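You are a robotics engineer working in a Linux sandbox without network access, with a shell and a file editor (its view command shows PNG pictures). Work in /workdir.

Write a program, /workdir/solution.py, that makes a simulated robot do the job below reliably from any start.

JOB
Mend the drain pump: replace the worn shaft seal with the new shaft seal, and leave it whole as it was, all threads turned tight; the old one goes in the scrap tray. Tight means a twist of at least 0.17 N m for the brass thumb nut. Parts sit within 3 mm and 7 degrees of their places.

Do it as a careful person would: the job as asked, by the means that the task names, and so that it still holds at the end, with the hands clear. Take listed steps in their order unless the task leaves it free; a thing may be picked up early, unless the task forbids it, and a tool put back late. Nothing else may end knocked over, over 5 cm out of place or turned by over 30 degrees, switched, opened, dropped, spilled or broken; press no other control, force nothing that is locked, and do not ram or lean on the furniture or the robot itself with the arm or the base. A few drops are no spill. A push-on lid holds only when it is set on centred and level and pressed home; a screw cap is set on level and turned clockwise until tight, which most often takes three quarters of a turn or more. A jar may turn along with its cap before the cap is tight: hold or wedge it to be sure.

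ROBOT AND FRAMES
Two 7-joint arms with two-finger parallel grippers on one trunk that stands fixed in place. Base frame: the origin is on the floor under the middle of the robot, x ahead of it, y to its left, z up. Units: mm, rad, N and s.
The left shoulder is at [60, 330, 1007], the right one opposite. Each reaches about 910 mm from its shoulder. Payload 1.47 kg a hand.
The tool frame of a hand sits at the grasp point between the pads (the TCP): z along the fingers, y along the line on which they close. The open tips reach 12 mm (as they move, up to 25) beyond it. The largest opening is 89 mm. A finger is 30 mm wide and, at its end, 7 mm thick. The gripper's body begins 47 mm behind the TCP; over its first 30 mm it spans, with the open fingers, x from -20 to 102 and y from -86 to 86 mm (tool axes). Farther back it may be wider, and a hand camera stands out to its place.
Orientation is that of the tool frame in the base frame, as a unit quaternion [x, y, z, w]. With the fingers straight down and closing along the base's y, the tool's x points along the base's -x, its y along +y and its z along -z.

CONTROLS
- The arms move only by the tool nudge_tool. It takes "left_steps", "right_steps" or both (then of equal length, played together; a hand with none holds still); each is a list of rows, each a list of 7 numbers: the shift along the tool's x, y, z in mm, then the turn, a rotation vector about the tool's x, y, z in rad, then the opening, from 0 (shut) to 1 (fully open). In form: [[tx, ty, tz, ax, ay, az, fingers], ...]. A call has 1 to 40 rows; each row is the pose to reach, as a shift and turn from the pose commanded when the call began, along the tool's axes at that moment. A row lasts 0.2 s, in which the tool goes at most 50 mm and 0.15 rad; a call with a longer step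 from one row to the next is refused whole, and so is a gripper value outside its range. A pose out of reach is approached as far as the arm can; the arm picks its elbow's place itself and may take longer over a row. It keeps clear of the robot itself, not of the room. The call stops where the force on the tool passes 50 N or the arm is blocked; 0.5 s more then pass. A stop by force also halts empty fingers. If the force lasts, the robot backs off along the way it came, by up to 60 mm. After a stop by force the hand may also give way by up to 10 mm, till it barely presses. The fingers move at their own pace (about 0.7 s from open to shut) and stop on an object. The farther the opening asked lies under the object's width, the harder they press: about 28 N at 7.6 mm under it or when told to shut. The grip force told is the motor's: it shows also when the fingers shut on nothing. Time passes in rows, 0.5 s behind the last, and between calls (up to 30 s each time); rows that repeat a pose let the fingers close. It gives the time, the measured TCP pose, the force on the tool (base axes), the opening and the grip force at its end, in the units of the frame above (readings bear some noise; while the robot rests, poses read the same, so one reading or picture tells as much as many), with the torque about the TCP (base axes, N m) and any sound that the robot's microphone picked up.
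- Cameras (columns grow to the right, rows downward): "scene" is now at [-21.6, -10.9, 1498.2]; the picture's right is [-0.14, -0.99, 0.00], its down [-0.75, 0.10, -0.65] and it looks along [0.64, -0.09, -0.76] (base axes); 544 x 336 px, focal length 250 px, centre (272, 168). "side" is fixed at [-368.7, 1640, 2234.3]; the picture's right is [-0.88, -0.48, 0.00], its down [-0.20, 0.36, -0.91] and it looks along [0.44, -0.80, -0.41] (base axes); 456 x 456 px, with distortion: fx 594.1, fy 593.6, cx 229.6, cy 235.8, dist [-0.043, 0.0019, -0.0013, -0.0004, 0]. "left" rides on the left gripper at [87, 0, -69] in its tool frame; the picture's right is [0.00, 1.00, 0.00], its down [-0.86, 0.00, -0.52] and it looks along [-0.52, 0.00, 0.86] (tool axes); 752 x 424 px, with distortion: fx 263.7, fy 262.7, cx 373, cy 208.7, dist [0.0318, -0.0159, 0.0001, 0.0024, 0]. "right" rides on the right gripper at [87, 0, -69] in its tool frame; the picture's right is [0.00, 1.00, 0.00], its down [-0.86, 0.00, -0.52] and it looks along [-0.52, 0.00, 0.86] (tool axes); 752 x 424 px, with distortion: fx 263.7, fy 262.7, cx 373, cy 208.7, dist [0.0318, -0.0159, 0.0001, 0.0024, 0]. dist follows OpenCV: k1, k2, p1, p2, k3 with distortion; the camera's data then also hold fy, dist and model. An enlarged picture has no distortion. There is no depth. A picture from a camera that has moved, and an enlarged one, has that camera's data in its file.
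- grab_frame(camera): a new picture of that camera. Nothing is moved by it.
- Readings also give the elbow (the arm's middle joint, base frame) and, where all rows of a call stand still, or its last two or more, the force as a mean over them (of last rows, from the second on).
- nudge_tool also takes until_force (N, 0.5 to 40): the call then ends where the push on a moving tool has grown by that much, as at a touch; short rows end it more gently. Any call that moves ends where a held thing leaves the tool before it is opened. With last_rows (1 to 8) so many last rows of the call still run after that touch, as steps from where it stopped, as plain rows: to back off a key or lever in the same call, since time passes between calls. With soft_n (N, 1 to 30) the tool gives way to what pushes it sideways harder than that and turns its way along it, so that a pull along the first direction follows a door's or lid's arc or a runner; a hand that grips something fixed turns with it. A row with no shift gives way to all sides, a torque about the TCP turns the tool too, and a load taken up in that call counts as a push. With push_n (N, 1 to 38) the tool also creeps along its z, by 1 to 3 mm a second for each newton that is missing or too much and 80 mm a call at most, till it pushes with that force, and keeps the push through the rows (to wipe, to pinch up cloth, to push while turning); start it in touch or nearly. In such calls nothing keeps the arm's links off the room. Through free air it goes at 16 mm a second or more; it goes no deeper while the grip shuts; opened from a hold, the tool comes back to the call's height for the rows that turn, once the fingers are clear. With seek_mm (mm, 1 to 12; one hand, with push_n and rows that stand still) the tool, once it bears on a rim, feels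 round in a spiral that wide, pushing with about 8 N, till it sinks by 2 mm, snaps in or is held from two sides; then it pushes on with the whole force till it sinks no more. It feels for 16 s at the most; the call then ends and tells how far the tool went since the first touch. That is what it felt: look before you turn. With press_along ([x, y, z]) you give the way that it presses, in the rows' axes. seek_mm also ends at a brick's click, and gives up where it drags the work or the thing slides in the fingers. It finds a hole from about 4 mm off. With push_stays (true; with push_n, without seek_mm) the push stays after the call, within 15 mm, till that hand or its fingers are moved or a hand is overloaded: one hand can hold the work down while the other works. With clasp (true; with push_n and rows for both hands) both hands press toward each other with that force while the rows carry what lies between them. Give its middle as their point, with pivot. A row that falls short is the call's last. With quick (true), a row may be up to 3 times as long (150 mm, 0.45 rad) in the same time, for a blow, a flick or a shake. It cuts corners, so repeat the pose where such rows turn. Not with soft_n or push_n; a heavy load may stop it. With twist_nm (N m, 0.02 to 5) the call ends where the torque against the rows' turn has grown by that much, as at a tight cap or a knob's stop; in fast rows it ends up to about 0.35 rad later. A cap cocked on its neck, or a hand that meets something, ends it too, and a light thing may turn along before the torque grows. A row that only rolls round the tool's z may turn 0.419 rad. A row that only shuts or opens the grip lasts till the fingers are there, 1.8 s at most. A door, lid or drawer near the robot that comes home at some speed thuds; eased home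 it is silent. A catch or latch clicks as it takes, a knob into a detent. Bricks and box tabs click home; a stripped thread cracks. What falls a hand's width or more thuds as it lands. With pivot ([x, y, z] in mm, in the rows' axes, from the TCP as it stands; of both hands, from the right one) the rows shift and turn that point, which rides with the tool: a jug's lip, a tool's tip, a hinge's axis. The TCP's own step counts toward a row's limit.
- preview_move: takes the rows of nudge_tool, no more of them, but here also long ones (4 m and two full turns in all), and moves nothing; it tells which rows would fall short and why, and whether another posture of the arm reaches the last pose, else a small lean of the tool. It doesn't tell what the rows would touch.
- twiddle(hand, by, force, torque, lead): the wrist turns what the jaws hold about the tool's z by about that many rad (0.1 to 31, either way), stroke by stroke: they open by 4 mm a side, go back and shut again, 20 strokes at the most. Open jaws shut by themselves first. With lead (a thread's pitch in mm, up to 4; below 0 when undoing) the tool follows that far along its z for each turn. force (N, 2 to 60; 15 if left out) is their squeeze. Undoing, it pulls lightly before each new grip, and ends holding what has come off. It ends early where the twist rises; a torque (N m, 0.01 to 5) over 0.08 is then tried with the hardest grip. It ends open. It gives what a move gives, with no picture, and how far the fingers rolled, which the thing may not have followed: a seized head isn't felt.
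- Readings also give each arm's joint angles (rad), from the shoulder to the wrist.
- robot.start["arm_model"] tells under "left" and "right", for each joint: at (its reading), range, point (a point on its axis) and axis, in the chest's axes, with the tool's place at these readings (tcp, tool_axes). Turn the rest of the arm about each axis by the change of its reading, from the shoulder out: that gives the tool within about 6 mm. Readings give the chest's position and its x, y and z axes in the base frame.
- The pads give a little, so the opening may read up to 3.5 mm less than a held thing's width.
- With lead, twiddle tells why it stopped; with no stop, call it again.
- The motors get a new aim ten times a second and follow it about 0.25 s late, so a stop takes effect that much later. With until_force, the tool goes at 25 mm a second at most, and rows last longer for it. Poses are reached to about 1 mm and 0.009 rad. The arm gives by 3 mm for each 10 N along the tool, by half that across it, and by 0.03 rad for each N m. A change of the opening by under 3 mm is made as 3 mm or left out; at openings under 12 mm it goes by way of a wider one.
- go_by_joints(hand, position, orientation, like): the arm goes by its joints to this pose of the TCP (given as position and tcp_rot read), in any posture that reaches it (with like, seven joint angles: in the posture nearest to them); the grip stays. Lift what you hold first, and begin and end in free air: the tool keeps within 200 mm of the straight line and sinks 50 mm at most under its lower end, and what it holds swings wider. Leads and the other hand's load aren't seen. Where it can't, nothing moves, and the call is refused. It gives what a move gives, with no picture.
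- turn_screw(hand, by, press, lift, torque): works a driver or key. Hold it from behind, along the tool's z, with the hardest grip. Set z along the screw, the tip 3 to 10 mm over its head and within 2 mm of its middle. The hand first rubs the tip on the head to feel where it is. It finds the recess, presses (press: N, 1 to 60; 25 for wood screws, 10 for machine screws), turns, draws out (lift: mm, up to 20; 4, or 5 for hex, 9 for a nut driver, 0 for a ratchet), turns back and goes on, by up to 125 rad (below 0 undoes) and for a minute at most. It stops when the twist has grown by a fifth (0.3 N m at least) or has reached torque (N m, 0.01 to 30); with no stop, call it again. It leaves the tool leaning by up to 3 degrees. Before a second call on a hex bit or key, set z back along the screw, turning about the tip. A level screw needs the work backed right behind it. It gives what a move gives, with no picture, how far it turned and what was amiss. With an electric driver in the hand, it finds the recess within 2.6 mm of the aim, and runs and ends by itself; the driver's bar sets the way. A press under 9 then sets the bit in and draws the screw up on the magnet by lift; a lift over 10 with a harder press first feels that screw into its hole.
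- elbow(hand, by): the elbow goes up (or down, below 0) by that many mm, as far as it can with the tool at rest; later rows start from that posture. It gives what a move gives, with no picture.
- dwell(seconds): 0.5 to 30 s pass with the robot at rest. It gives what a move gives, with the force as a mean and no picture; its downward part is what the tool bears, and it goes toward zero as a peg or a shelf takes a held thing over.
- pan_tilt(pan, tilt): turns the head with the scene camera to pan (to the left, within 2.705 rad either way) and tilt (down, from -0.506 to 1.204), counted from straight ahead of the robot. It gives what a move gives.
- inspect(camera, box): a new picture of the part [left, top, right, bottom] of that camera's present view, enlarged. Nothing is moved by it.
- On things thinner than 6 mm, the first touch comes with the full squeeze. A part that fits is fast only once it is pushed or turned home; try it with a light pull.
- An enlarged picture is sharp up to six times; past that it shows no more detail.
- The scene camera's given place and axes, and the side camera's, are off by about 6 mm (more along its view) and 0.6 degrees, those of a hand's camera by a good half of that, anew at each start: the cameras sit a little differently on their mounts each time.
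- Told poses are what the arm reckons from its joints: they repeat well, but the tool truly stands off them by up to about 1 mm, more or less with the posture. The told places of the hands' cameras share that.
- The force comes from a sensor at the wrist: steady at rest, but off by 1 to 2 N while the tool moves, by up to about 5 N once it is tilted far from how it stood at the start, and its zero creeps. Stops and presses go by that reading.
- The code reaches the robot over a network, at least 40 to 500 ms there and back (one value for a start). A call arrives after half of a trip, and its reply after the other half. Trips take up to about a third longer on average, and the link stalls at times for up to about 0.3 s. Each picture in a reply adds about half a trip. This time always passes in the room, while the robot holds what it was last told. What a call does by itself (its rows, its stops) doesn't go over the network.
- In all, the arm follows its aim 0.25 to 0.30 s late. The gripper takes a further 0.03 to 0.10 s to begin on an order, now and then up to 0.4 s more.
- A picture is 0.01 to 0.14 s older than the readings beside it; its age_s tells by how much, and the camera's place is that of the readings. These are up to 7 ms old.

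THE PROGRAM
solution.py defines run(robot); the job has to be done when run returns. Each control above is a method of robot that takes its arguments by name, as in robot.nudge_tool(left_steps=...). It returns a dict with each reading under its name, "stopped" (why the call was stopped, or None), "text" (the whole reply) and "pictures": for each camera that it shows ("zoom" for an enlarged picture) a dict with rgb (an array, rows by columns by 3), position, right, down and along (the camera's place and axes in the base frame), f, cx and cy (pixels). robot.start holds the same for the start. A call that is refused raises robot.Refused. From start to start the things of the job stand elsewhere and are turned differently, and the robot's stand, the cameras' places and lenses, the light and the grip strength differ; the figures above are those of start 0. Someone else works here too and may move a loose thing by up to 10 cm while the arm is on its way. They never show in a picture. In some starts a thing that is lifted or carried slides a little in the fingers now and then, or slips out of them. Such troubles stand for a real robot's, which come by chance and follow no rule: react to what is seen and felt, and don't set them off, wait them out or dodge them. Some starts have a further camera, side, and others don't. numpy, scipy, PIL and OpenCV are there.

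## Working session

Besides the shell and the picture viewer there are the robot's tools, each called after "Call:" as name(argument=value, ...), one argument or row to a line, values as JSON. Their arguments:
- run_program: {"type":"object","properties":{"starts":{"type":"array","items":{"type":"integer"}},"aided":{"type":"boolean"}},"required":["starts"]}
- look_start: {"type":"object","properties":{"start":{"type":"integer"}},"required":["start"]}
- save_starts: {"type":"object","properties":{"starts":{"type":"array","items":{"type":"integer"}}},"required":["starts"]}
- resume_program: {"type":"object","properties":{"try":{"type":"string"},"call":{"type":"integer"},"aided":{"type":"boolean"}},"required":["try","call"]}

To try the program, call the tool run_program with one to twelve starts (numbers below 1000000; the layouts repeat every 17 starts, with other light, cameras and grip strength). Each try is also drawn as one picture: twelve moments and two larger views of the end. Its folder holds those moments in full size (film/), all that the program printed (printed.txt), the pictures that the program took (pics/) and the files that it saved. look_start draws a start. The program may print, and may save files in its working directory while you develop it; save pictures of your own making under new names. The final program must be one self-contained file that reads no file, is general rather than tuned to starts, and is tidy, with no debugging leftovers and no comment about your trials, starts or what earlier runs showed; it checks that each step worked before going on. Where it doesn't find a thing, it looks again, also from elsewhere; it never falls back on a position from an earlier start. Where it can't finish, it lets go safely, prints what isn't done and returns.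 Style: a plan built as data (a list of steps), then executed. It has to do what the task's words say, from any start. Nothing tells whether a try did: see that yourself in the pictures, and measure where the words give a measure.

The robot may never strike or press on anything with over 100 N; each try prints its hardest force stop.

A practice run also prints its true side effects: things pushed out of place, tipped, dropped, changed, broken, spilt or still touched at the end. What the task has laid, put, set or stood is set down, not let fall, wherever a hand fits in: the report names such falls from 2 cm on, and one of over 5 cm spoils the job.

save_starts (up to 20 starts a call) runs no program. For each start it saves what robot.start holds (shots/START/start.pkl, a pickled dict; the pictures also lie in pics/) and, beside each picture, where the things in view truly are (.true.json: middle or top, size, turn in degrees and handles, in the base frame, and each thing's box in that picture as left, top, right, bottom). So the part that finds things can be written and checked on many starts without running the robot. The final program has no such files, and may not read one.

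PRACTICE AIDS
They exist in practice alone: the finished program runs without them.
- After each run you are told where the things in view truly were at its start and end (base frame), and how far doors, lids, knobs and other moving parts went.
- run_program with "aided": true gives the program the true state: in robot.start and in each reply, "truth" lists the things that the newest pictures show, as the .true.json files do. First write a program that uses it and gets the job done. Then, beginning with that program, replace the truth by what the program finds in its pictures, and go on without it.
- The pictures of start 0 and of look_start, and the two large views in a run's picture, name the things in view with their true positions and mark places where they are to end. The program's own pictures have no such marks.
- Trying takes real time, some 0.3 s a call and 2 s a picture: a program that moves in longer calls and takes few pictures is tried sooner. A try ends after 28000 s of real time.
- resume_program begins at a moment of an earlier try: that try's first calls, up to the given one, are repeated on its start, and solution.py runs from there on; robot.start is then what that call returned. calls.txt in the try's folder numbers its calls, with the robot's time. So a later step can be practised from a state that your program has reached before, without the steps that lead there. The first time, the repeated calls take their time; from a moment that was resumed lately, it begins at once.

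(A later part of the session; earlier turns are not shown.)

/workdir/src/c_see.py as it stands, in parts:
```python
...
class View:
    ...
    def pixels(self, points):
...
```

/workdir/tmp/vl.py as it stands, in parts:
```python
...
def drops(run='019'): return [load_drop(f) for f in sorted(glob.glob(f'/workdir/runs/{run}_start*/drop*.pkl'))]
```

```bash
cd /workdir && cat src/f_work.py; cat src/z_dev.py
```

```text
    # ---- handling parts

    def grip(self, arm, name, place, yaw, tilt):
        """Comes down round a part and shuts on it; tells whether it is between the jaws."""
        kind = KINDS[name]
        target = tips_at(place.foot + kind.tips * UP, yaw, tilt, kind.width)
        self.hover(arm, target, yaw, tilt, kind.opening + 6 * (arm is self.right))
        above = kind.height - kind.tips + 8
        arm.travel(target + above * UP)
        arm.zero_force()
        if not arm.shift(target - arm.aim, step=5, until_force=6):
            arm.set_jaws(0)
            if -3.5 < arm.width - kind.width < 2.5:
                self.take_up(arm, name, place)
                return True
            arm.set_jaws(kind.opening + 6)
        self.rise(arm)
        return False

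    def take_up(self, arm, name, place):
        foot = arm.rotation.inv().apply(place.foot - arm.position) * [1, 0, 1]
        arm.load = Load(name, KINDS[name], foot, place.yaw - arm.yaw)
        self.last_held[name] = place.foot
        self.loose.pop(name, None)

    def release(self, arm):
        kind, arm.load = arm.load.kind, None
        arm.relax()
        arm.set_jaws(kind.opening)
        self.rise(arm)

    def pick(self, arm, name, least_tilt=0):
        """Takes a part from the board."""
        for _ in range(4):
            place = self.find(name, arm)
            stance = self.stance(arm, name, place, least_tilt)
            if stance is None:
                raise Trouble(f"the {arm.side} hand cannot get at the {name}")
            if self.grip(arm, name, place, *stance):
                return
        raise Trouble(f"the {name} could not be gripped")

    def set_down(self, arm, foot, yaw):
        load = arm.load
        target = foot - facing(yaw, arm.tilt).apply(load.foot)
        self.carry(arm, foot, yaw)
        if arm.aim[2] > target[2] + 20:
            arm.travel(target + 14 * UP)
        arm.zero_force()
        if not arm.feel_down(target[2] - 12, 2.5) or arm.position[2] > target[2] + 8:
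            raise Trouble(f"the {load.name} found no footing")
        self.loose[load.name] = Place(foot, yaw + load.yaw)
        self.release(arm)

    def park(self, arm):
        """Leaves the part in a hand on the board."""
        name = arm.load.name
        if name not in PARKING:
            self.unpin()
        yaw = self.home_yaw if arm is self.left else arm.outward(self.pump.point(HAND_OVER_X))
        self.set_down(arm, self.free_spot(arm, name, yaw), yaw)

    def bring(self, name, tilt, yaw):
        """Fetches a part and holds it, true in the fingers, over its seat."""
        kind, arm = KINDS[name], self.left
        place = self.loose.get(name) or self.find(name)
        if self.stance(arm, name, place, tilt, tilt) is None:
            self.pick(self.right, name)
            self.park(self.right)
        for tries_left in (2, 1, 0):
            self.pick(arm, name, tilt)
            if kind.period:
                yaw = self.home_yaw + wrap(self.pump.yaw - arm.load.yaw - self.home_yaw, kind.period)
            self.carry(arm, self.seat_of(name).foot, yaw)
            if not tries_left or self.sits_true(arm):
                return
            self.park(arm)

    def offer(self, name):
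        """Lowers the held part onto its shaft or studs, feeling round if it is caught on top."""
        kind, arm = KINDS[name], self.left
        mouth = at_height(self.seat_of(name).foot, self.board + kind.mouth) - arm.aim_rotation.apply(arm.load.foot)
        arm.travel(mouth + 8 * UP)
        arm.zero_force()
        offsets = [np.zeros(3)] + [1.3 * heading(a) for a in (0, 180, 60, 240, 120, 300)]
        for offset in offsets + [2.6 * heading(a) for a in range(0, 360, 45)]:
            arm.travel(mouth + offset + 3 * UP)
            arm.feel_down(mouth[2] - 6, 12 if kind.straddle else 6)
            if arm.position[2] < mouth[2] - 2.5:
                return
            arm.relax()
        raise Trouble(f"the {name} does not go on")

    def proudness(self, name):
        """How far the held part's foot stands above its seat."""
        return self.left.carried.foot[2] - self.seat_of(name).foot[2]

    def lean(self, point, top, opening, margin=10):
        """The least tilt with which the left hand works at a point of the pump, up to a height."""
        for tilt in TILTS:
            tcp = at_height(tips_at(point, self.home_yaw, tilt, opening), top)
            if self.left.spare_reach(tcp, facing(self.home_yaw, tilt)) > margin:
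                return tilt
        raise Trouble("the pump is out of reach")

    def touch_top(self, top, above, below, opening, force, stance=None):
        """Brings the finger tips down on something; gives how far over the expected top they stopped."""
        arm = self.left
        yaw, tilt = stance or (self.home_yaw, self.lean(top, self.clear_height(), opening, 3))
        target = tips_at(top, yaw, tilt, opening)
        self.hover(arm, target, yaw, tilt, opening)
        arm.travel(target + above * UP)
        arm.zero_force()
        if not arm.feel_down(target[2] - below, force):
            raise Trouble("the finger tips met nothing")
        return arm.position[2] - target[2]

    def pin(self):
        """The right hand holds the pump down by the front of its flange."""
        if self.pinned:
            return
        arm, yaw, tilt = self.right, self.pump.yaw + 15, -35
        rotation = facing(yaw, tilt)
        contact = self.pump.point(z=FLANGE_TOP) - 60 * heading(yaw)
        target = contact - rotation.apply([15, 0, tip_length(0)])
        self.rise(self.left)
        if gap(self.left.position, self.pump.foot) < 120:
            self.hover(self.left, self.pump.point(*PARKING["cover"]), self.home_yaw, 0)
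        self.rise(arm)
        arm.travel(target + rotation.apply([0, 0, -120]), yaw, tilt, 0)
        self.pinned = True
        arm.travel(target + rotation.apply([0, 0, -4]) + 6 * UP)
        arm.zero_force()
        if not arm.feel_down(target[2] - 6, 24):
            raise Trouble("the right hand did not find the flange")

    def unpin(self):
        if self.pinned:
            arm, self.pinned = self.right, False
            arm.relax()
            arm.travel(arm.aim + 8 * UP)
            arm.travel(arm.aim + arm.aim_rotation.apply([0, 0, -110]))
            self.rest(arm)

    # ---- nuts

    def nut_stroke(self, name):
        """The tilt and half stroke with which the left hand reaches round a nut."""
        arm, seat = self.left, self.seat_of(name).foot
        for tilt, half in STROKES:
            yaws = arm.outward(seat) + np.array([-half, half])
            if all(arm.spare_reach(tips_at(seat + 32 * UP, yaw, tilt, NUT.width), facing(yaw, tilt)) > 6
                   for yaw in yaws):
                return tilt, half
        raise Trouble(f"the {name} is out of reach")

    def nut_angle(self, name):
        arm = self.left
        return arm.roll if abs(arm.tilt) < 2 else wrap(arm.yaw - arm.outward(self.seat_of(name).foot))

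    def swing(self, name, angle, jaws, rise=0.0, step=23.0, then=None, **options):
        """Turns the hand about a nut's axis; gives the angle made and whether a twist stopped it."""
        arm, before = self.left, self.nut_angle(name)
        if abs(arm.tilt) < 2:
            rows = arm.swing_rows(angle, None, jaws, rise, step)
        else:
            rows = arm.swing_rows(angle, self.seat_of(name).foot, jaws, rise, min(step, 20))
            options["quick"] = step > 8
        stopped = arm.send(rows + ([] if then is None else [(*rows[-1][:2], then)]), **options)
        if stopped and "torque" not in stopped:
            raise Trouble(f"turning the {name} was stopped: {stopped}")
        return self.nut_angle(name) - before, bool(stopped)

    def regrip_nut(self, name, tilt, angle, lift):
        """Lets go, swings to an angle and grips the nut again, lift above its seat."""
        arm = self.left
        arm.load = None
        tips = self.seat_of(name).foot + (NUT.tips + lift) * UP
        arm.travel(tips_at(tips, arm.yaw, tilt, NUT.width), tilt=tilt, jaws=NUT.opening)
        self.swing(name, angle - self.nut_angle(name), NUT.opening, then=NUT.width - 12)
        if abs(arm.width - NUT.width) > 3:
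            raise Trouble(f"the {name} is not between the jaws")

    def grip_nut(self, name):
        self.locate_pump()
        tilt, half = self.nut_stroke(name)
        seat = self.seat_of(name)
        if not self.grip(self.left, name, seat, self.left.outward(seat.foot), tilt):
            raise Trouble(f"the {name} is not on its stud")
        self.left.load = None
        return tilt, half

    # ---- the steps of the plan

    def get_ready(self):
        self.straighten(self.right)
        self.straighten(self.left)

    def find_pump(self):
        for x, y in FIRST_LOOKS:
            middle = np.array([x, y, np.median(BENCH_HEIGHTS)])
            place, share = spot_pump(self.look_over(self.left, middle), middle, BENCH_HEIGHTS)
            if share > 0.33:
                self.pump = place
                return
        raise Trouble("the pump is not to be seen")

    def measure_pump(self):
        """Calibrates the left camera on the pump, and takes the pump's height by touch."""
        arm, views = self.left, []
        arm.mount = np.zeros(6)
        position = self.pump.point(z=185) + 20 * heading(arm.outward(self.pump.foot))
        for turn in (-90, 0, 90):
            yaw = self.home_yaw + turn
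            self.hover(arm, self.within_reach(arm, position, facing(yaw)), yaw, 0, FULL_OPENING)
            views.append(arm.zoom(self.pump.foot, 100, PUMP_TOP))
        mount, place, share = calibrate(views, self.pump)
        if share < 0.33:
            self.find_pump()
            raise Trouble("the pictures of the pump do not agree")
        arm.mount, self.pump = mount, place
        error = self.touch_top(self.pump.point(z=PUMP_TOP), 25, 25, 16, 3)
        self.pump.foot[2] += error
        arm.mount[:3] += views[0].axes @ (error * UP)
        arm.relax()
        self.rise(arm)

    def survey(self):
        """Calibrates the right camera on the pump, and finds the tray and the new seal."""
        view = self.look_over(self.right, self.pump.point(-10, -60))
        guess = search(view, WHOLE_PUMP, self.pump.foot, 20, [self.pump.yaw])[0]
        seen, share = fit(view, WHOLE_PUMP, guess, turns=True, rises=True)
        if share > 0.25:
            self.right.mount[:3] += view.axes @ (self.pump.foot - seen.foot)
        self.locate_tray()
        self.find("new seal", self.right)

    def unscrew(self, name):
        arm = self.left
        if name not in self.fitted:
            self.recover(name)
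        if name not in self.fitted:
            return
        tilt, half = self.grip_nut(name)
        turns = tried = 0.0
        while turns < 14:
            self.regrip_nut(name, tilt, -half, min(turns * PITCH, 6))
            turns += self.swing(name, 2 * half, arm.jaws)[0] / 360
            if turns - tried > 0.55 and turns > 3:
                tried, height = turns, arm.position[2]
                arm.shift(5 * UP, still=2)
                if arm.position[2] - height > 2.2 and arm.force[2] - arm.tare[2] > -3:
                    break
        else:
            raise Trouble(f"the {name} does not come off")
        foot = arm.position + arm.rotation.apply([0, 0, tip_length(NUT.width)])
        self.take_up(arm, name, Place(foot - (NUT.tips + 15 * np.sin(np.radians(tilt))) * UP))
        self.fitted.remove(name)
        arm.shift(10 * UP)
        self.swing(name, -self.nut_angle(name), arm.jaws)
        self.park(arm)

    def take_off(self, name):
        kind, arm = KINDS[name], self.left
        if name not in self.fitted:
            self.recover(name)
        if name not in self.fitted:
            return
        if not kind.straddle:
            self.unpin()
        self.locate_pump()
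        if kind.straddle and not self.pinned:
            self.pin()
            self.locate_pump()
        seat = self.seat_of(name)
        if not self.grip(arm, name, seat, self.home_yaw, self.lean(seat.foot, self.clear_height(kind), kind.width)):
            raise Trouble(f"the {name} could not be gripped")
        start = arm.position[2]
        if arm.bear(+1, start + kind.mouth - kind.seat + 4, 34 if self.pinned else 12):
            arm.bear(-1, start, 2)
            self.release(arm)
            raise Trouble(f"the {name} does not come off")
        self.fitted.remove(name)
        self.park(arm)

    def recover(self, name):
        """After a slip on the way from the pump: the part is on the board, or else back where it was."""
        try:
            self.find(name)
        except Trouble:
            self.fitted.add(name)

    def scrap(self, name):
        kind = KINDS[name]
        if self.in_tray((self.loose.get(name) or self.find(name)).foot):
            return
        self.locate_tray()
        floor = Place(self.tray.point(z=TRAY_FLOOR))
        arm = self.left if self.stance(self.left, name, floor, 0, 0) else self.right
        stance = self.stance(arm, name, floor)
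        if stance is None:
            raise Trouble("the scrap tray is out of reach")
        self.pick(arm, name, stance[1])
        self.set_down(arm, floor.foot, (self.stance(arm, name, floor, arm.tilt, arm.tilt) or stance)[0])
        self.locate_tray()
        if not self.in_tray(self.find(name, arm).foot):
            raise Trouble(f"the {name} is not in the tray")

    def put_on(self, name):
        kind, arm = KINDS[name], self.left
        self.locate_pump()
        seat, proud = self.seat_of(name), kind.mouth - kind.seat
        arm.heard.clear()
        if name not in self.fitted:
            self.bring(name, self.lean(seat.foot, self.clear_height(kind), kind.width), self.home_yaw)
            self.offer(name)
            arm.feel_down(arm.position[2] - self.proudness(name) - 4, 18 if kind.straddle else 6)
            proud = self.proudness(name)
            if proud > 2 and not kind.straddle:
                arm.bear(+1, arm.position[2] + kind.mouth - kind.seat - proud + 4, 12)
                raise Trouble(f"the {name} does not go down")
            self.fitted.add(name)
            self.release(arm)
        if kind.straddle:
            self.press_home(name, max(proud, 0))

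    def press_home(self, name, proud):
        """Presses a push fit with the finger tips, as hard as it needs, and checks its height."""
        kind, arm = KINDS[name], self.left
        proud = self.touch_top(self.seat_of(name).point(z=kind.height), proud + 10, 5, kind.straddle, 22)
        home = arm.position[2] - proud
        for force in (29, 36):
            if arm.position[2] - home > 0.8 or (name == "cap" and not arm.heard):
                arm.bear(-1, home - 5, force)
        proud = arm.position[2] - home
        arm.relax()
        self.rise(arm)
        if proud > 2:
            raise Trouble(f"the {name} stands {proud:.1f} mm proud")

    def screw_on(self, name):
        """Starts a nut and runs it down until it is snug."""
        arm = self.left
        if name in self.fitted:
            self.unscrew(name)
        self.locate_pump()
        tilt, half = self.nut_stroke(name)
        seat = self.seat_of(name)
        self.bring(name, tilt, arm.outward(seat.foot))
        tilt = round(arm.tilt)
        arm.travel(at_height(arm.aim, arm.aim[2] - self.proudness(name) + 22))
        self.swing(name, half - self.nut_angle(name), arm.jaws)
        self.offer(name)
        arm.feel_down(arm.position[2] - self.proudness(name), 3)
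        lift, turns = min(self.proudness(name), 7), 0.0
        self.fitted.add(name)
        while turns < 9:
            angle, snug = self.swing(name, -2 * half, arm.jaws, rise=-1.5 * (turns > 0), twist_nm=SEATED_TWIST)
            turns += max(-angle / 360, 0.1)
            if snug and turns > 4.5:
                break
            self.regrip_nut(name, tilt, half, max(lift - turns * PITCH, 0))
        self.regrip_nut(name, tilt, 0, 0)
        arm.set_jaws(NUT.opening)
        proud = self.touch_top(seat.point(z=NUT.height), 12, 6, 12, 3, (arm.outward(seat.foot), tilt))
        arm.relax()
        self.rise(arm)
        if proud > 2.5:
            raise Trouble(f"the {name} has not run down its stud")

    def tighten(self, name):
        """Turns a nut slowly until the twist is high or the fingers slip, then proves the twist."""
        arm = self.left
        tilt, half = self.grip_nut(name)
        half = min(half, 48)

        def reaches(twist):
            self.regrip_nut(name, tilt, half, 0)
            arm.set_jaws(0)
            to_grow = twist - min(arm.reading("ft_torque")[2], 0.1)
            return self.swing(name, -2 * half, 0, step=2.6, twist_nm=to_grow)[1]

        reached = 0
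        for _ in range(4):
            reached += reaches(FULL_TWIST)
            if reached == 2:
                break
        tight = reached == 2 or any(reaches(twist) for twist in PROOF_TWISTS)
        self.regrip_nut(name, tilt, 0, 0)
        arm.set_jaws(NUT.opening)
        self.rise(arm)
        if not tight:
            raise Trouble(f"the {name} is not tight")

    def finish(self):
        self.locate_pump()
        self.stand_clear()

    def stand_clear(self):
        self.make_safe()
        self.rest(self.left)
        self.rest(self.right)

    def make_safe(self):
        """Leaves both hands empty and above the work."""
        for arm in (self.left, self.right):
            if arm is self.right:
                self.unpin()
            if arm.load:
                self.park(arm)
            elif self.pump and arm.position[2] < self.clear_height() - 3:
                arm.relax()
                arm.set_jaws(min(arm.width + 10, FULL_OPENING))
                self.rise(arm)


PLAN = [
    (Job.get_ready,),
    (Job.find_pump,),
    (Job.measure_pump,),
    (Job.survey,),
    *[(Job.unscrew, nut) for nut in STUDS],
    *[(Job.take_off, part) for part in ("cover", "cap", "impeller", "back plate", "worn seal")],
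    (Job.scrap, "worn seal"),
    *[(Job.put_on, part) for part in ("new seal", "back plate", "impeller", "cap", "cover")],
    *[(Job.screw_on, nut) for nut in STUDS],
    *[(Job.tighten, nut) for nut in STUDS],
    (Job.finish,),
]
ATTEMPTS = 4


def describe(step):
    return " ".join([step[0].__name__.replace("_", " "), *step[1:]])


def attempt(job, action, *arguments):
    """Runs an action; tells whether it worked."""
    try:
        action(job, *arguments)
        return True
    except (Trouble, job.robot.Refused) as trouble:
        print(f"{describe((action, *arguments))}: {trouble}")
        return False


def carry_out(job, step):
    """Tries a step a few times, with empty hands each time; tells whether it was done."""
    for _ in range(ATTEMPTS):
        if attempt(job, *step):
            return True
        if not any(attempt(job, Job.make_safe) for _ in range(3)):
            break
    return False


def run(robot):
    job = Job(robot)
    for number, step in enumerate(PLAN):
        if not carry_out(job, step):
            attempt(job, Job.stand_clear)
            print("Not done: " + "; ".join(describe(left_over) for left_over in PLAN[number:]))
            return
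    print("The pump is mended.")


# ================= development logging (not part of the final program)
import traceback as _tb
np.set_printoptions(precision=2, suppress=True, linewidth=250)
_LOG = open("log.txt", "w"); _T = {"t": 0, "n": 0, "truth": None}
def _log(*a): print("%7.1f" % _T["t"], *a, file=_LOG, flush=True)
def _fmt(x):
    if isinstance(x, Place): return "Place(%s,%.2f)" % (x.foot, x.yaw)
    if isinstance(x, Arm): return x.side
    if isinstance(x, (View, Kind)): return "-"
    if isinstance(x, (list, tuple)): return "(" + ",".join(_fmt(i) for i in x[:3]) + ")"
    if isinstance(x, (float, np.floating)): return "%.2f" % x
    return str(x)
_call = Arm.call
def _logged_call(self, control, **k):
    r = _call(self, control, **k); _T["t"] = r.get("time", _T["t"]); _T["n"] += 1
    if control in ("grab_frame", "inspect"):
        _log("  #%d" % _T["n"], control, self.side, "tcp", self.position, "mount", self.mount, k.get("box", ""))
        if control == "grab_frame" and "truth" in r:
            _log("  TRUTH", "; ".join("%s %s y%g t%g" % (t["name"].replace("brass thumb ", "").replace("shaft ", ""), [int(c) for c in t["centre"]], t["yaw"], t.get("tilt", 0)) for t in r["truth"] if "centre" in t and "board" not in t["name"] and "leaflet" not in t["name"]))
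    else:
        rows = k.get(self.side + "_steps", [[0] * 7]); o = {a: _fmt(b) for a, b in k.items() if "steps" not in a} if control == "nudge_tool" else control
        _log("  #%d" % _T["n"], self.side[0], len(rows), np.array(rows[-1]), o or "", "p", self.position, "F", self.force - self.tare, "Tz", self.reading("ft_torque")[2], "w", self.width, "ff", self.reading("finger_force"), "roll %.0f" % self.roll, "q", np.degrees(self.reading("joint angles")[:6]).round().astype(int), (r["stopped"] or "")[:75], *[l for l in r["text"].splitlines() if l.startswith("heard")])
    return r
Arm.call = _logged_call
def _wrap(owner, name):
    f = owner[name] if isinstance(owner, dict) else getattr(owner, name)
    def g(*a, **k):
        tag = name + " " + " ".join(_fmt(x) for x in a[1:] if not isinstance(x, np.ndarray) or x.size < 7)
        if not isinstance(owner, dict) and name not in ("stance", "sits_true", "nut_stroke", "lean", "free_spot"): _log(">", tag)
        r = f(*a, **k)
        if r is not None: _log("<", tag, "=", _fmt(r))
        if name == "locate_pump": _log("< pump", _fmt(a[0].pump))
        return r
    g.__name__ = name
    owner.__setitem__(name, g) if isinstance(owner, dict) else setattr(owner, name, g)
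for _n in ("spot_parts", "spot_pump", "spot_tray", "calibrate"): _wrap(globals(), _n)
for _n in "locate_pump find sits_true grip set_down offer touch_top pin unpin nut_stroke lean free_spot press_home".split(): _wrap(Job, _n)
_fit = fit
def fit(view, outline, place, *a, **k):
    r = _fit(view, outline, place, *a, **k)
    who = _tb.extract_stack(limit=2)[0].name
    if who in ("sits_true", "locate_pump", "survey"): _log("< fit", who, "from", _fmt(place), "by", r[0].foot - place.foot, "%.2f share %.2f" % (r[0].yaw - place.yaw, r[1]))
    return r
_attempt = attempt
def attempt(job, action, *arguments):
    _log("STEP", describe((action, *arguments)), "call", _T["n"])
    def logged(job, *a):
        try: action(job, *a)
        except Exception as e:
            _log("TROUBLE", repr(e)[:300], "at", [(f.name, f.lineno) for f in _tb.extract_tb(e.__traceback__) if f.name not in ("g", "logged")]); raise
    logged.__name__ = action.__name__
    return _attempt(job, logged, *arguments)
```

```bash
cd /workdir && cat tmp/sk.py; echo ------; cat tmp/vl.py; echo ------; cat tmp/xdrop.py; echo ------; cat tmp/xb.py; echo -----; cat tmp/mock.py; ls runs | tail -40
```

```text
exec(open('/workdir/tmp/vl.py').read())
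T=[]
for d in drops(*sys.argv[1:2]):
    t=d['truth']
    if not t or t['centre'][2]<700 or d['id']=='13.03': continue
    kind=KINDS[d['name']]; c=np.array(t['centre'],float); V=d['views']; near=at_height(c,750); o=f"{d['id']:6}{d['name']:11}t{t['tilt']:<4}"
    for v in V[:2]:
        R=patches(v,kind,near); e=[np.linalg.norm(np.cross(c-v.origin,r)) for r in R]; o+=f" | n{len(R)} e{min(e,default=99):.0f}"+' MISS'*int(min(e,default=99)>.7*kind.girth)
    if len(V)==4:
        for v in V[2:]: v.wood=V[1].wood
        S=sightings(V[2:],kind,c); g=S[0] if S and np.linalg.norm(S[0]-c)<20+kind.girth else None
        o+=f" | zoom {None if g is None else (g-c).round()}"
        p,s=spot_pose(V[2:],kind,c+[3,-3,4] if g is None else g); o+=f" lean {p.lean:.0f} {(p.middle-c).round(1)} {s:.2f}"+' BAD'*int(abs(p.lean-t['tilt'])>8)
    if len(V)==4 or 'MISS' in o: print(o)
------
import sys,pickle,time,glob,os
for f in ('a_head','b_kit','c_see'): exec(open(f'/workdir/src/{f}.py').read())
np.set_printoptions(precision=2,suppress=True,linewidth=200)
def draw(view,outline,place,name):
    im=np.clip(view.rgb,0,255).astype(np.uint8)[...,::-1].copy()
    im=cv2.resize(im,None,fx=2,fy=2,interpolation=cv2.INTER_CUBIC)
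    p,n=posed(outline,place,view); u,v=view.pixels(p)
    for a,b in zip(u,v): cv2.circle(im,(int(round(2*a-.5)),int(round(2*b-.5))),1,(0,255,0),-1)
    cv2.imwrite(name,im)
import re,json
from PIL import Image
def arr(s): return np.array(s.split(),float)
def load_views(run):
    """yields (kind 'zoom'/'left'/'right', line index, View, step) and gives all lines"""
    L=open(f'/workdir/runs/{run}/log.txt').read().splitlines()
    files=sorted(f for f in glob.glob(f'/workdir/runs/{run}/pics/*.png') if not os.path.basename(f).startswith('000_'))
    files.sort(key=lambda f:int(os.path.basename(f).split('_')[0]))
    out=[];k=0;step=''
    for i,l in enumerate(L):
        if ' STEP ' in l: step=l.split('STEP ')[1]
        m=re.search(r'#\d+ (grab_frame|inspect) (\w+) tcp \[(.*?)\] mount \[(.*?)\]',l)
        if m:
            out.append((m[1],i,files[k],arr(m[3]),arr(m[4]),step)); k+=1
    assert k==len(files),(k,len(files))
    return L,out
def mkview(f,tcp,mount):
    j=json.load(open(f[:-4]+'.json')); rgb=np.array(Image.open(f).convert('RGB'))
    if 'zoom' in f: rgb=cv2.GaussianBlur(rgb,(0,0),0.7)
    return View({**j,'rgb':rgb},tcp,mount)
def load_drop(f):
    d=pickle.load(open(f,'rb')); vs=[]
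    for pic,tcp,o,ax in d['views']:
        v=View(pic); v.origin,v.axes,v.tcp=o,ax,tcp; vs.append(v)
    d['views']=vs; d['pump']=Place(*d['pump']); d['tray']=Place(*d['tray']); d['loose']={k:Place(*p) for k,p in d['loose'].items()}; d['id']=f.split('start')[1].replace('/drop','.')[:-4]
    return d
def drops(run='019'): return [load_drop(f) for f in sorted(glob.glob(f'/workdir/runs/{run}_start*/drop*.pkl'))]
------


# ---- practice only: lets go of a part at a random point of a carry, to see how dropped parts come to rest
import pickle, random
_D = {"left": None}
_send = Arm.send
def _dropping_send(self, rows, **o):
    if self.load and _D["left"] is not None and not o:
        prev = np.zeros(3)
        for k, (shift, turn, jaws) in enumerate(rows):
            foot = self.carried.foot + self.aim_rotation.apply(shift)
            if foot[2] > 765: _D["left"] -= np.linalg.norm(shift - prev)
            prev = shift
            if _D["left"] <= 0:
                name, w = self.load.name, self.load.kind.width + 14
                _log("LETGO", name, "foot rel", foot - _D["job"].pump.foot, "moving", self.aim_rotation.apply(rows[-1][0]))
                _D["left"] = None; self.load = None
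                _send(self, rows[:k] + [(s, t, w) for s, t, _ in rows[k:k + 2]] + [(*rows[min(k + 1, len(rows) - 1)][:2], w)])
                raise Slipped(f"the {name} slipped out of the fingers")
    return _send(self, rows, **o)
Arm.send = _dropping_send
------
_TN = {"cover": "pump cover", "cap": "impeller cap", "impeller": "impeller", "back plate": "back plate", "worn seal": "worn shaft seal", "new seal": "new shaft seal"}
_K = {"n": 0}
def _truth(job, name):
    for cam in ("left", "scene", "right"):
        t = [a for a in job.robot.grab_frame(camera=cam)["truth"] if "centre" in a and _TN.get(name, "brass thumb nut") == a["name"]]
        if name in STUDS:
            known = [job.seat_of(n).point(z=8) for n in job.fitted if n in STUDS] + [p.point(z=8) for n, p in job.loose.items() if n in STUDS and n != name] + _K.get("lost", [])
            t = [a for a in t if all(np.linalg.norm(np.array(a["centre"]) - k) > 6 for k in known)]
        if t: return t[0]
def _record(job, name):
    arm = job.left; job.robot.dwell(seconds=2); job.rise(arm); job.unpin()
    wide = job.look_over(arm, job.pump.point(-20, 40)); t = _truth(job, name)
    _log("LANDED", name, t and (np.array(t["centre"]) - job.pump.foot, "tilt", t["tilt"], "yaw", t["yaw"]))
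    views = [wide]
    if t and t["centre"][2] > 700:
        c = np.array(t["centre"], float); a = arm if gap(c, arm.shoulder) < 730 else job.right
        if t["tilt"] > 3 or c[2] - KINDS[name].height / 2 > job.board + 3:
            views.append(job.look_over(a, at_height(c, job.board)))
            for turn in (-45, 45):
                yaw = a.outward(c) + turn
                job.hover(a, job.within_reach(a, at_height(c + 30 * heading(yaw), max(job.clear_height(), c[2] + 85)), facing(yaw)), yaw, 0, FULL_OPENING)
                views.append(a.zoom(c - KINDS[name].radius * UP, KINDS[name].radius + 22, 2 * KINDS[name].radius))
    _K["n"] += 1
    pickle.dump(dict(name=name, truth=t, pump=(job.pump.foot, job.pump.yaw), fitted=set(job.fitted), loose={k: (p.foot, p.yaw) for k, p in job.loose.items()},
                     tray=(job.tray.foot, job.tray.yaw), views=[(v.picture, v.tcp, v.origin, v.axes) for v in views]), open("drop%02d.pkl" % _K["n"], "wb"))
    return t
def run(robot):
    job = Job(robot); _D["job"] = job; arm = job.left
    rnd = random.Random(int(sum(robot.start["left_position"]) * 10))
    for s in PLAN[:4]: carry_out(job, s)
    park = Job.park
    def arming_park(self, a):
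        if _K.get("out"): _D["left"] = _K.pop("out")
        park(self, a)
    Job.park = arming_park
    for step in PLAN[4:12] + [(None, "new seal")]:
        name = step[1]; t = None
        try:
            skip = name == "cover" and rnd.random() < 0.5
            if step[0] and not skip and rnd.random() < 0.5: _K["out"] = rnd.uniform(10, 190)
            try:
                _log("STEP", name)
                if step[0]: step[0](job, name)
            except Slipped: t = _record(job, name)
            _D["left"] = None
            for _ in range(0 if skip else 2):
                if t:
                    foot = np.array(t["centre"]) - KINDS[name].height / 2 * UP
                    if t["tilt"] > 3 or abs(foot[2] - job.board) > 3 or gap(foot, job.pump.foot) < 95 + KINDS[name].radius: break
                    job.loose[name] = Place(at_height(foot, job.board), job.pump.yaw + (t["yaw"] + 90) * (name == "cover"))
                t = None
                try:
                    if job.stance(arm, name, job.loose[name]) is None: break
                    job.pick(arm, name); _D["left"] = rnd.uniform(30, 230)
                    job.carry(arm, job.seat_of(name).foot, job.home_yaw); job.park(arm)
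                except Slipped: t = _record(job, name) or {"centre": [0, 0, 0], "tilt": 99, "yaw": 0}
                _D["left"] = None
            if t and name in STUDS: _K.setdefault("lost", []).append(np.array(t["centre"], float))
        except (Trouble, robot.Refused) as e:
            _log("TROUBLE", repr(e)); _D["left"] = None; _K.pop("out", 0); attempt(job, Job.make_safe)
            if name in job.fitted: return
-----
import sys,pickle,json,os,time
import numpy as np
from scipy.spatial.transform import Rotation as R
start=int(sys.argv[1]); os.makedirs(f'/workdir/tmp/mock/{start}',exist_ok=True); os.chdir(f'/workdir/tmp/mock/{start}')
G={}; exec(compile(open('/workdir/solution.py').read(),'/workdir/solution.py','exec'),G); globals().update({k:v for k,v in G.items() if not k.startswith('__') and k!='run'})
S=pickle.load(open(f'/workdir/shots/{start}/start.pkl','rb'))
th={}
for c in ('scene','left','right','side'):
    p=f'/workdir/shots/{start}/pics/000_{c}.true.json'
    if os.path.exists(p):
        for t in json.load(open(p))['things']:
            if 'centre' in t: th.setdefault(t['name'],t)
if 'scrap tray' not in th: th['scrap tray']={'centre':[710,-265],'yaw':0}
P=Place(np.array([*th['back plate']['centre'][:2],740.]),0.)
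T=Place(np.array([*th['scrap tray']['centre'][:2],740.]),th['scrap tray']['yaw'])
W={n:Place(P.point(*STUDS.get(n,(0,0)),k.seat),0.) for n,k in KINDS.items()}
W['new seal']=Place(np.array([*th['new shaft seal']['centre'][:2],740.]),0.)
for n in STUDS: W[n].thread=92.
SLIP=[int(a) for a in sys.argv[2:]]
class Refused(Exception): pass
class Rob:
    Refused=Refused
    def __init__(s):
        s.start=S; s.t=0; s.n=0; s.H={}; s.lifts=0
        for h in('left','right'):
            s.H[h]=dict(aim=np.array(S[h+'_position'],float),p=np.array(S[h+'_position'],float),r=R.from_quat(S[h+'_tcp_rot']),w=88.8,held=None,F=np.zeros(3),roll=0.,sh=np.add(S['chest position'],S['arm_model'][h]['point'][0]),tz=0)
    def yaw(s,H): return bearing(H['r'].apply([0,1,0]))-90
    def rep(s,stopped=None,text=''):
        d=dict(stopped=stopped,text=text,time=s.t); d['chest position']=S['chest position']
        for h,H in s.H.items():
            d.update({h+'_position':H['p'].round(1).tolist(),h+'_tcp_rot':H['r'].as_quat().tolist(),h+'_contact_force':H['F'].tolist(),h+'_ft_torque':[0,0,H['tz']],h+'_grip_width':H['w'],h+'_finger_force':0,
                      h+'_joint angles':[0]*6+[np.radians(H['roll'])*(1 if h=='left' else -1)]})
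        return d
    def go_by_joints(s,hand,position,orientation,like):
        H=s.H[hand]; H['aim']=np.array(position); H['p']=H['aim'].copy(); H['r']=R.from_quat(orientation); H['roll']=0; s.t+=5; return s.rep()
    def pic(s,h):
        H=s.H[h]; ax=H['r'].apply([[0,1,0],[-.856,0,-.517],[-.517,0,.856]])
        return {**S['pictures'][h],'position':H['p']+H['r'].apply([87,0,-69]),'right':ax[0],'down':ax[1],'along':ax[2]}
    def grab_frame(s,camera): s.t+=.5; return {**s.rep(),'pictures':{camera:s.pic(camera)}}
    def inspect(s,camera,box):
        assert 0<=box[0]<box[2]<=752 and 0<=box[1]<box[3]<=424,box
        s.t+=.5; return {'text':'','stopped':None,'pictures':{'zoom':s.pic(camera)}}
    def support(s,n,foot):
        if n in STUDS:
            for k,st in STUDS.items():
                if gap(foot,P.point(*st))<3: return 740+getattr(W[n],'thread',97.7)
        elif gap(foot,P.foot)<3: return 740+KINDS[n].seat
        if gap(foot,T.foot)<45: return 744
        return 740
    def nudge_tool(s,left_steps=None,right_steps=None,until_force=None,twist_nm=None,quick=False):
        h='left' if left_steps else 'right'; rows=np.array(left_steps or right_steps); H=s.H[h]; s.n+=1
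        assert 1<=len(rows)<=40,len(rows)
        if twist_nm is not None: assert .02<=twist_nm<=5
        prev=np.zeros(7); k=3 if quick else 1
        for r in rows:
            d=(R.from_rotvec(prev[3:6]).inv()*R.from_rotvec(r[3:6])).as_rotvec(); pure=np.abs(d[:2]).max()<1e-6 and np.linalg.norm(r[:3]-prev[:3])<1e-6
            assert np.linalg.norm(r[:3]-prev[:3])<=50*k and np.linalg.norm(d)<=max(.15*k,.419*pure)+1e-6 and 0<=r[6]<=1,(prev,r)
            prev=r
        a0,r0=H['aim'],H['r']; stopped=None; text=''
        for r in rows:
            s.t+=.2; y0=s.yaw(H); o0=bearing(H['aim']-H['sh'])
            H['aim']=a0+r0.apply(r[:3]); H['r']=r0*R.from_rotvec(r[3:6]); dy=wrap(s.yaw(H)-y0); H['roll']+=dy-wrap(bearing(H['aim']-H['sh'])-o0)
            if abs(H['roll'])>172: print('ROLL',h,H['roll'],'call',G['_T']['n'])
            along=H['r'].apply(UP); wr=H['aim']-247*along-H['sh']
            if 648.8-np.hypot(wr@along,np.linalg.norm(np.cross(wr,along))-76)<-1: print('REACH',h,H['aim'],'call',G['_T']['n'])
            w=r[6]*88.8; H['p']=H['aim'].copy(); H['F']=np.zeros(3); n=H['held']
            if n and w>KINDS[n].width+1:
                sp=s.support(n,W[n].foot)
                if W[n].foot[2]-sp>3: print('DROP',n,W[n].foot[2]-sp)
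                W[n].foot[2]=sp; H['held']=n=None
            if n:
                foot=H['p']+H['r'].apply(H['rel']); W[n].yaw+=dy
                if n in STUDS and any(gap(foot,P.point(*st))<3 for st in STUDS.values()) and W[n].foot[2]<740+98:
                    t0=getattr(W[n],'thread',97.7); t=t0+dy/360; H['tz']=0
                    if t<92: t=92; stopped='the torque grew' if twist_nm else None
                    W[n].thread=min(t,97.7)
                    if t<97.7:
                        e=740+t-foot[2]; H['p'][2]+=e; foot[2]+=e; H['F'][2]=1.4*e
                e=s.support(n,foot)-foot[2]
                if e>0:
                    H['p'][2]+=e; foot[2]+=e; H['F'][2]=1.4*e
                    if n=='cap' and e>9 and gap(foot,P.foot)<3: text='heard: snap'
                if W[n].foot[2]<790<=foot[2] and gap(foot,P.foot)>100:
                    s.lifts+=1
                    if s.lifts in SLIP: print('SLIP',n); H['held']=None; foot[2]=740; foot[0]+=8; H['w']=w
                W[n].foot=foot
            else:
                tip=H['p']+H['r'].apply([0,0,tip_length(max(w,min(H['w'],56)))]); low=tip[2]-15*np.sqrt(max(0,1-along[2]**2))
                c=[m for m in W if gap(W[m].foot,tip)<8 and W[m].foot[2]+KINDS[m].height>low>W[m].foot[2] and w<KINDS[m].width<H['w'] and m!=s.H['left' if h=='right' else 'right']['held']]
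                if c and not rows[:,:3].any() or c and c[0] in STUDS:
                    n=H['held']=max(c,key=lambda m:W[m].foot[2]+KINDS[m].height); H['rel']=H['r'].inv().apply(W[n].foot-H['p']); H['w']=KINDS[n].width-1
                else:
                    H['w']=w; tops=[740]+[W[m].foot[2]+KINDS[m].height for m in W if gap(W[m].foot,tip)<8 and w<KINDS[m].width]+[788]*(gap(tip,P.foot)<85 and h=='right')
                    e=max(tops)-low
                    if e>0: H['p'][2]+=e; H['F'][2]=1.4*e
            if until_force and H['F'][2]>until_force: stopped='push grew; row\'s line'; H['aim']=H['p'].copy(); H['F']*=0
            if H['F'][2]>45: print('HIT',h,H['p'],G['_T']['n'])
            if stopped: break
        s.t+=.8
        return s.rep(stopped,text)
cp=lambda p:Place(p.foot.copy(),p.yaw)
G['spot_pump']=lambda v,m,h:(cp(P),.5)
G['calibrate']=lambda v,p:(np.zeros(6),cp(P),.5)
G['search']=lambda v,o,near,r,y,c=1:[cp(P)]
G['fit']=lambda v,o,p,turns=False,rises=False:(cp(p),.6)
G['spot_tray']=lambda v,n,r:(cp(T),1.) if gap(n,T.foot)<220 else (None,0.)
def sp(v,kind,near,radius,rises=False):
    out=[]
    for n,p in W.items():
        if KINDS[n] is kind and gap(p.foot,near.foot)<radius and p.foot[2]<750:
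            u,w=v.pixels(p.foot)
            if 0<u<752 and 0<w<424: out.append((Place(at_height(p.foot,near.foot[2]),near.yaw+wrap(p.yaw-near.yaw,kind.period or 1)),.6))
            else: print('OUT OF VIEW',n,u,w)
    return out
G['spot_parts']=sp
r=Rob(); t0=time.time(); G['run'](r)
print(start,'sim %.0f s'%r.t,'nudges',r.n,'calls',G['_T']['n'],'cpu %.0f'%(time.time()-t0),'off:',{n:(p.foot-P.point(*STUDS.get(n,(0,0)),KINDS[n].seat)).round(0).tolist() for n,p in W.items() if n!='worn seal' and np.linalg.norm(p.foot-P.point(*STUDS.get(n,(0,0)),KINDS[n].seat))>1.5},'worn-tray',(W['worn seal'].foot-T.foot).round(0))
012_start12
012_start2
012_start3
012_start4
012_start5
012_start6
012_start7
012_start8
012_start9
013_start0
014_start0
015_start0
016_start0
017_start0
017_start1
017_start10
017_start11
017_start2
017_start3
017_start4
017_start5
017_start6
017_start7
017_start8
017_start9
018_start3
018_start4
019_start0
019_start1
019_start12
019_start13
019_start14
019_start15
019_start16
019_start2
019_start3
019_start4
019_start6
019_start9
020_start16
```

```bash
cd /workdir && grep -n "def spot_parts" -A28 src_v1/c_see.py; grep -n "face" src_v1/b_kit.py
```

```text
128:def spot_parts(view, kind, near, radius, rises=False):
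129-    """Things of a kind near a place in a picture, as (place, share that fits), best first."""
130-    if not kind.period:
131-        yaws = [0.0]
132-    elif radius <= 15:
133-        yaws = near.yaw + np.arange(-9, 10, 1.5)
134-    else:
135-        yaws = near.yaw + np.arange(-kind.period / 2, kind.period / 2, 3)
136-    guesses = search(view, kind.outline, near.foot, radius, yaws, 1 if radius <= 15 else 8)
137-    fits = [fit(view, kind.outline, guess, kind.period > 0, rises) for guess in guesses]
138-    return sorted((f for f in fits if kind.colour(*face_colour(view, kind, f[0]))), key=lambda f: -f[1])
139-
140-
141-def spot_pump(view, middle, heights):
142-    """The whole pump in a wide picture, trying the board at several heights."""
143-    fits = []
144-    for z in heights:
145-        for drum in search(view, PUMP_DRUM, at_height(middle, z), 260, [0.0], 2):
146-            if fit(view, PUMP_DRUM, drum, rises=True)[1] > 0.35:
147-                guess = search(view, WHOLE_PUMP, drum.foot, 16, np.arange(-180, 180, 4))[0]
148-                fits.append(fit(view, WHOLE_PUMP, guess, turns=True, rises=True))
149-    return max(fits, key=lambda f: f[1], default=(None, 0.0))
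150-
151-
152-def spot_tray(view, near, radius):
153-    """The red tray's place, and the share of it that shows."""
154-    plan = cv2.GaussianBlur(view.plan(near + 0.75 * TRAY_RIM * UP, radius, 1.0), (5, 5), 1.0)
155-    red = (plan[..., 0] > 1.7 * plan[..., 1] + 5).astype(np.uint8)
156-    blobs = cv2.findContours(red, cv2.RETR_EXTERNAL, cv2.CHAIN_APPROX_SIMPLE)[0]
49:    colour: object        # test on the colour of the top face
50:    face: float           # radius at which that face is sampled
72:NUT = Kind(outline_of(ring(12.15, 16), ring(3.25, 16)), any_colour, face=8, radius=12.5, height=16, rim=16,
78:                  any_colour, face=15, radius=70, height=60, rim=38,
81:                face=4, radius=9, height=13, rim=13,
85:                     is_yellow, face=8, radius=28, height=20, rim=20,
88:                       is_dark, face=14, radius=46, height=20, rim=6,
90:    **{name: Kind(SEAL, colour, face=9.5, radius=13, height=16, rim=16,
```

```bash
cd /workdir/tmp && time python3 sk.py 2>&1 | tail -90
```

```text
0.01  left nut   t0    | n7 e72 MISS
0.02  left nut   t0    | n8 e63 MISS | n7 e63 MISS | zoom [-0.  0.  4.] lean 2 [-0.  -0.3  0.1] 0.87
0.05  far nut    t90   | n6 e2 | n16 e10 MISS | zoom [-1.  1.  0.] lean 90 [-0.3  0.4  0.1] 0.75
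0.07  impeller   t57   | n4 e7 | n4 e6 | zoom [ 2. -4. -7.] lean 57 [-0.2 -0.4 -0.2] 0.57
1.01  left nut   t0    | n10 e63 MISS | n10 e62 MISS | zoom [ 1. -0. -3.] lean 2 [0.3 1.4 0.3] 0.75
1.03  far nut    t90   | n8 e6 | n8 e4 | zoom [ 0.  1. -3.] lean 91 [0.4 1.3 1.3] 0.75
1.05  cap        t144  | n2 e3 | n3 e3 | zoom [ 0.  2. -1.] lean 145 [0.5 1.8 0.6] 0.71
1.08  back plate t10   | n1 e2 | n1 e19 | zoom [  2.  -0. -27.] lean 10 [-0.   1.5 -0.1] 0.65
1.09  worn seal  t90   | n9 e3 | n10 e3 | zoom [ -2.   1. -12.] lean 89 [ 0.5  1.5 -1.3] 0.74
1.10  new seal   t90   | n4 e1 | n7 e1 | zoom [ 2.  3. 11.] lean 90 [-0.1  2.2 -0.6] 0.86
12.01 left nut   t180  | n10 e1 | n8 e136 MISS | zoom [-1.  0. -8.] lean 177 [0.1 0.9 0.8] 0.71
12.02 right nut  t180  | n10 e6 | n9 e115 MISS | zoom [-1.  1. -4.] lean 176 [-0.4  1.   1.2] 0.68
13.01 left nut   t0    | n8 e13 MISS
13.02 left nut   t0    | n7 e15 MISS
14.01 left nut   t180  | n9 e1 | n4 e189 MISS | zoom [-0. -0. -4.] lean 179 [ 0.6 -0.4  0.5] 0.80
14.02 right nut  t90   | n8 e2 | n5 e4 | zoom [ -5.   1. -13.] lean 89 [ 0.5 -0.5  0.3] 0.80
14.03 far nut    t0    | n8 e3 | n6 e52 MISS | zoom [ 1. -1.  3.] lean 3 [ 0.4 -1.  -0.5] 0.88
14.06 impeller   t0    | n6 e83 MISS
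14.07 impeller   t8    | n6 e2 | n5 e1 | zoom [ -0.  -2. -12.] lean 9 [ 0.1 -0.9  0.8] 0.75
14.08 back plate t19   | n1 e4 | n1 e2 | zoom [  5.  -2. -25.] lean 19 [ 0.4 -1.   0.5] 0.67
14.09 worn seal  t90   | n5 e1 | n7 e1 | zoom [-1.  0. -5.] lean 90 [ 0.2 -0.9 -0. ] 0.84
15.01 left nut   t0    | n8 e101 MISS
15.02 left nut   t0    | n8 e63 MISS | n8 e62 MISS | zoom [ 1. -2. -3.] lean 2 [ 0.3 -0.6  0.6] 0.85
15.05 far nut    t180  | n6 e4 | n7 e112 MISS | zoom [ -2.  -0. -10.] lean 179 [-0.3  0.3 -0.9] 0.79
16.01 left nut   t180  | n9 e3 | n9 e129 MISS | zoom [-2.  1. -8.] lean 179 [-0.8  1.1 -0.4] 0.80
16.02 right nut  t180  | n7 e2 | n8 e134 MISS | zoom [-2.  1. -5.] lean 179 [-0.5  0.8  0.6] 0.79
2.01  left nut   t45   | n10 e3 | n19 e1 | zoom [ 1. -1.  0.] lean 46 [0.  0.2 0. ] 0.92
2.02  right nut  t90   | n9 e2 | n8 e8 | zoom [-3. -1. -3.] lean 89 [-0.2 -0.7 -1.3] 0.85
2.04  far nut    t90   | n10 e1 | n11 e8 | zoom [ 0. -1.  0.] lean 89 [ 0.3 -0.1  0.3] 0.82
3.01  left nut   t180  | n7 e0 | n7 e238 MISS | zoom [0. 0. 1.] lean 179 [ 0.7 -0.1  0.5] 0.79
3.06  cover      t150  | n4 e30 | n3 e37 MISS | zoom None lean 149 [4.2 0.4 2. ] 0.40
3.08  cap        t0    | n1 e1 | n1 e1 | zoom [-0. -1. -1.] lean 179 [-0.  -0.6 -2.4] 0.74 BAD
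3.09  impeller   t0    | n2 e127 MISS
4.01  left nut   t180  | n8 e2 | n6 e127 MISS | zoom [-2.  1. -8.] lean 179 [-0.6  1.5 -0.4] 0.83
4.02  right nut  t0    | n9 e0 | n8 e7 | zoom [-1.  2.  2.] lean 176 [-0.1  1.8  3.7] 0.66 BAD
4.03  far nut    t180  | n12 e1 | n10 e128 MISS | zoom [-2.  2. -7.] lean 178 [-1.2  1.3 -0.8] 0.83
4.05  cap        t90   | n1 e2 | n4 e1 | zoom [1. 1. 1.] lean 86 [ 0.4  1.  -0.1] 0.79
6.01  left nut   t90   | n9 e7 | n9 e7 | zoom [-0. -0. -0.] lean 90 [0.2 0.6 0. ] 0.92
6.03  far nut    t180  | n9 e1 | n19 e119 MISS | zoom [-0.  0. -5.] lean 179 [0.3 0.3 1.5] 0.82
6.06  impeller   t34   | n3 e5 | n4 e6 | zoom [ 4.  4. -3.] lean 34 [-0.2  0.4 -0.5] 0.73
9.01  left nut   t0    | n11 e100 MISS | n9 e102 MISS | zoom [-3.  0. -4.] lean 15 [-3.3 -0.8 -3.6] 0.72 BAD
9.02  right nut  t180  | n8 e1 | n9 e104 MISS | zoom [ 0.  0. -2.] lean 179 [0.7 0.1 2.2] 0.85
real	0m41.502s
user	0m40.313s
sys	0m1.318s
```

```bash
cd /workdir/tmp && cat > sm.py <<'EOF'
exec(open('/workdir/tmp/vl.py').read())
tiles=[]
want=sys.argv[1:]
for d in drops():
    t=d['truth']
    if not t or d['id'] not in want: continue
    c=np.array(t['centre'],float)
    for v in d['views'][:2]:
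        u,w=v.pixels(c); im=np.pad(v.rgb,((40,40),(40,40),(0,0))); u,w=int(u)+40,int(w)+40
        im=cv2.resize(im[w-30:w+30,u-30:u+30].astype(np.uint8),None,fx=3,fy=3,interpolation=cv2.INTER_CUBIC)[...,::-1].copy()
        cv2.putText(im,d['id'],(2,12),0,.45,(0,0,255),1); tiles.append(im)
while len(tiles)%8: tiles.append(tiles[0]*0)
cv2.imwrite('sm.png',np.vstack([np.hstack(tiles[i:i+8]) for i in range(0,len(tiles),8)]))
d=[d for d in drops() if d['id']==want[0]][0]
cv2.imwrite('sm2.png',np.vstack([v.rgb[...,::-1] for v in d['views'][:2]]))
EOF
python3 sm.py 12.01 0.01 0.02 0.05 1.01 13.01 14.01 14.03 14.06 15.02 16.01 3.01 3.09 4.02 9.01 6.03 2.01
```

```text
[ WARN:0@2.870] global loadsave.cpp:1063 imwrite_ Unsupported depth image for selected encoder is fallbacked to CV_8U.
```

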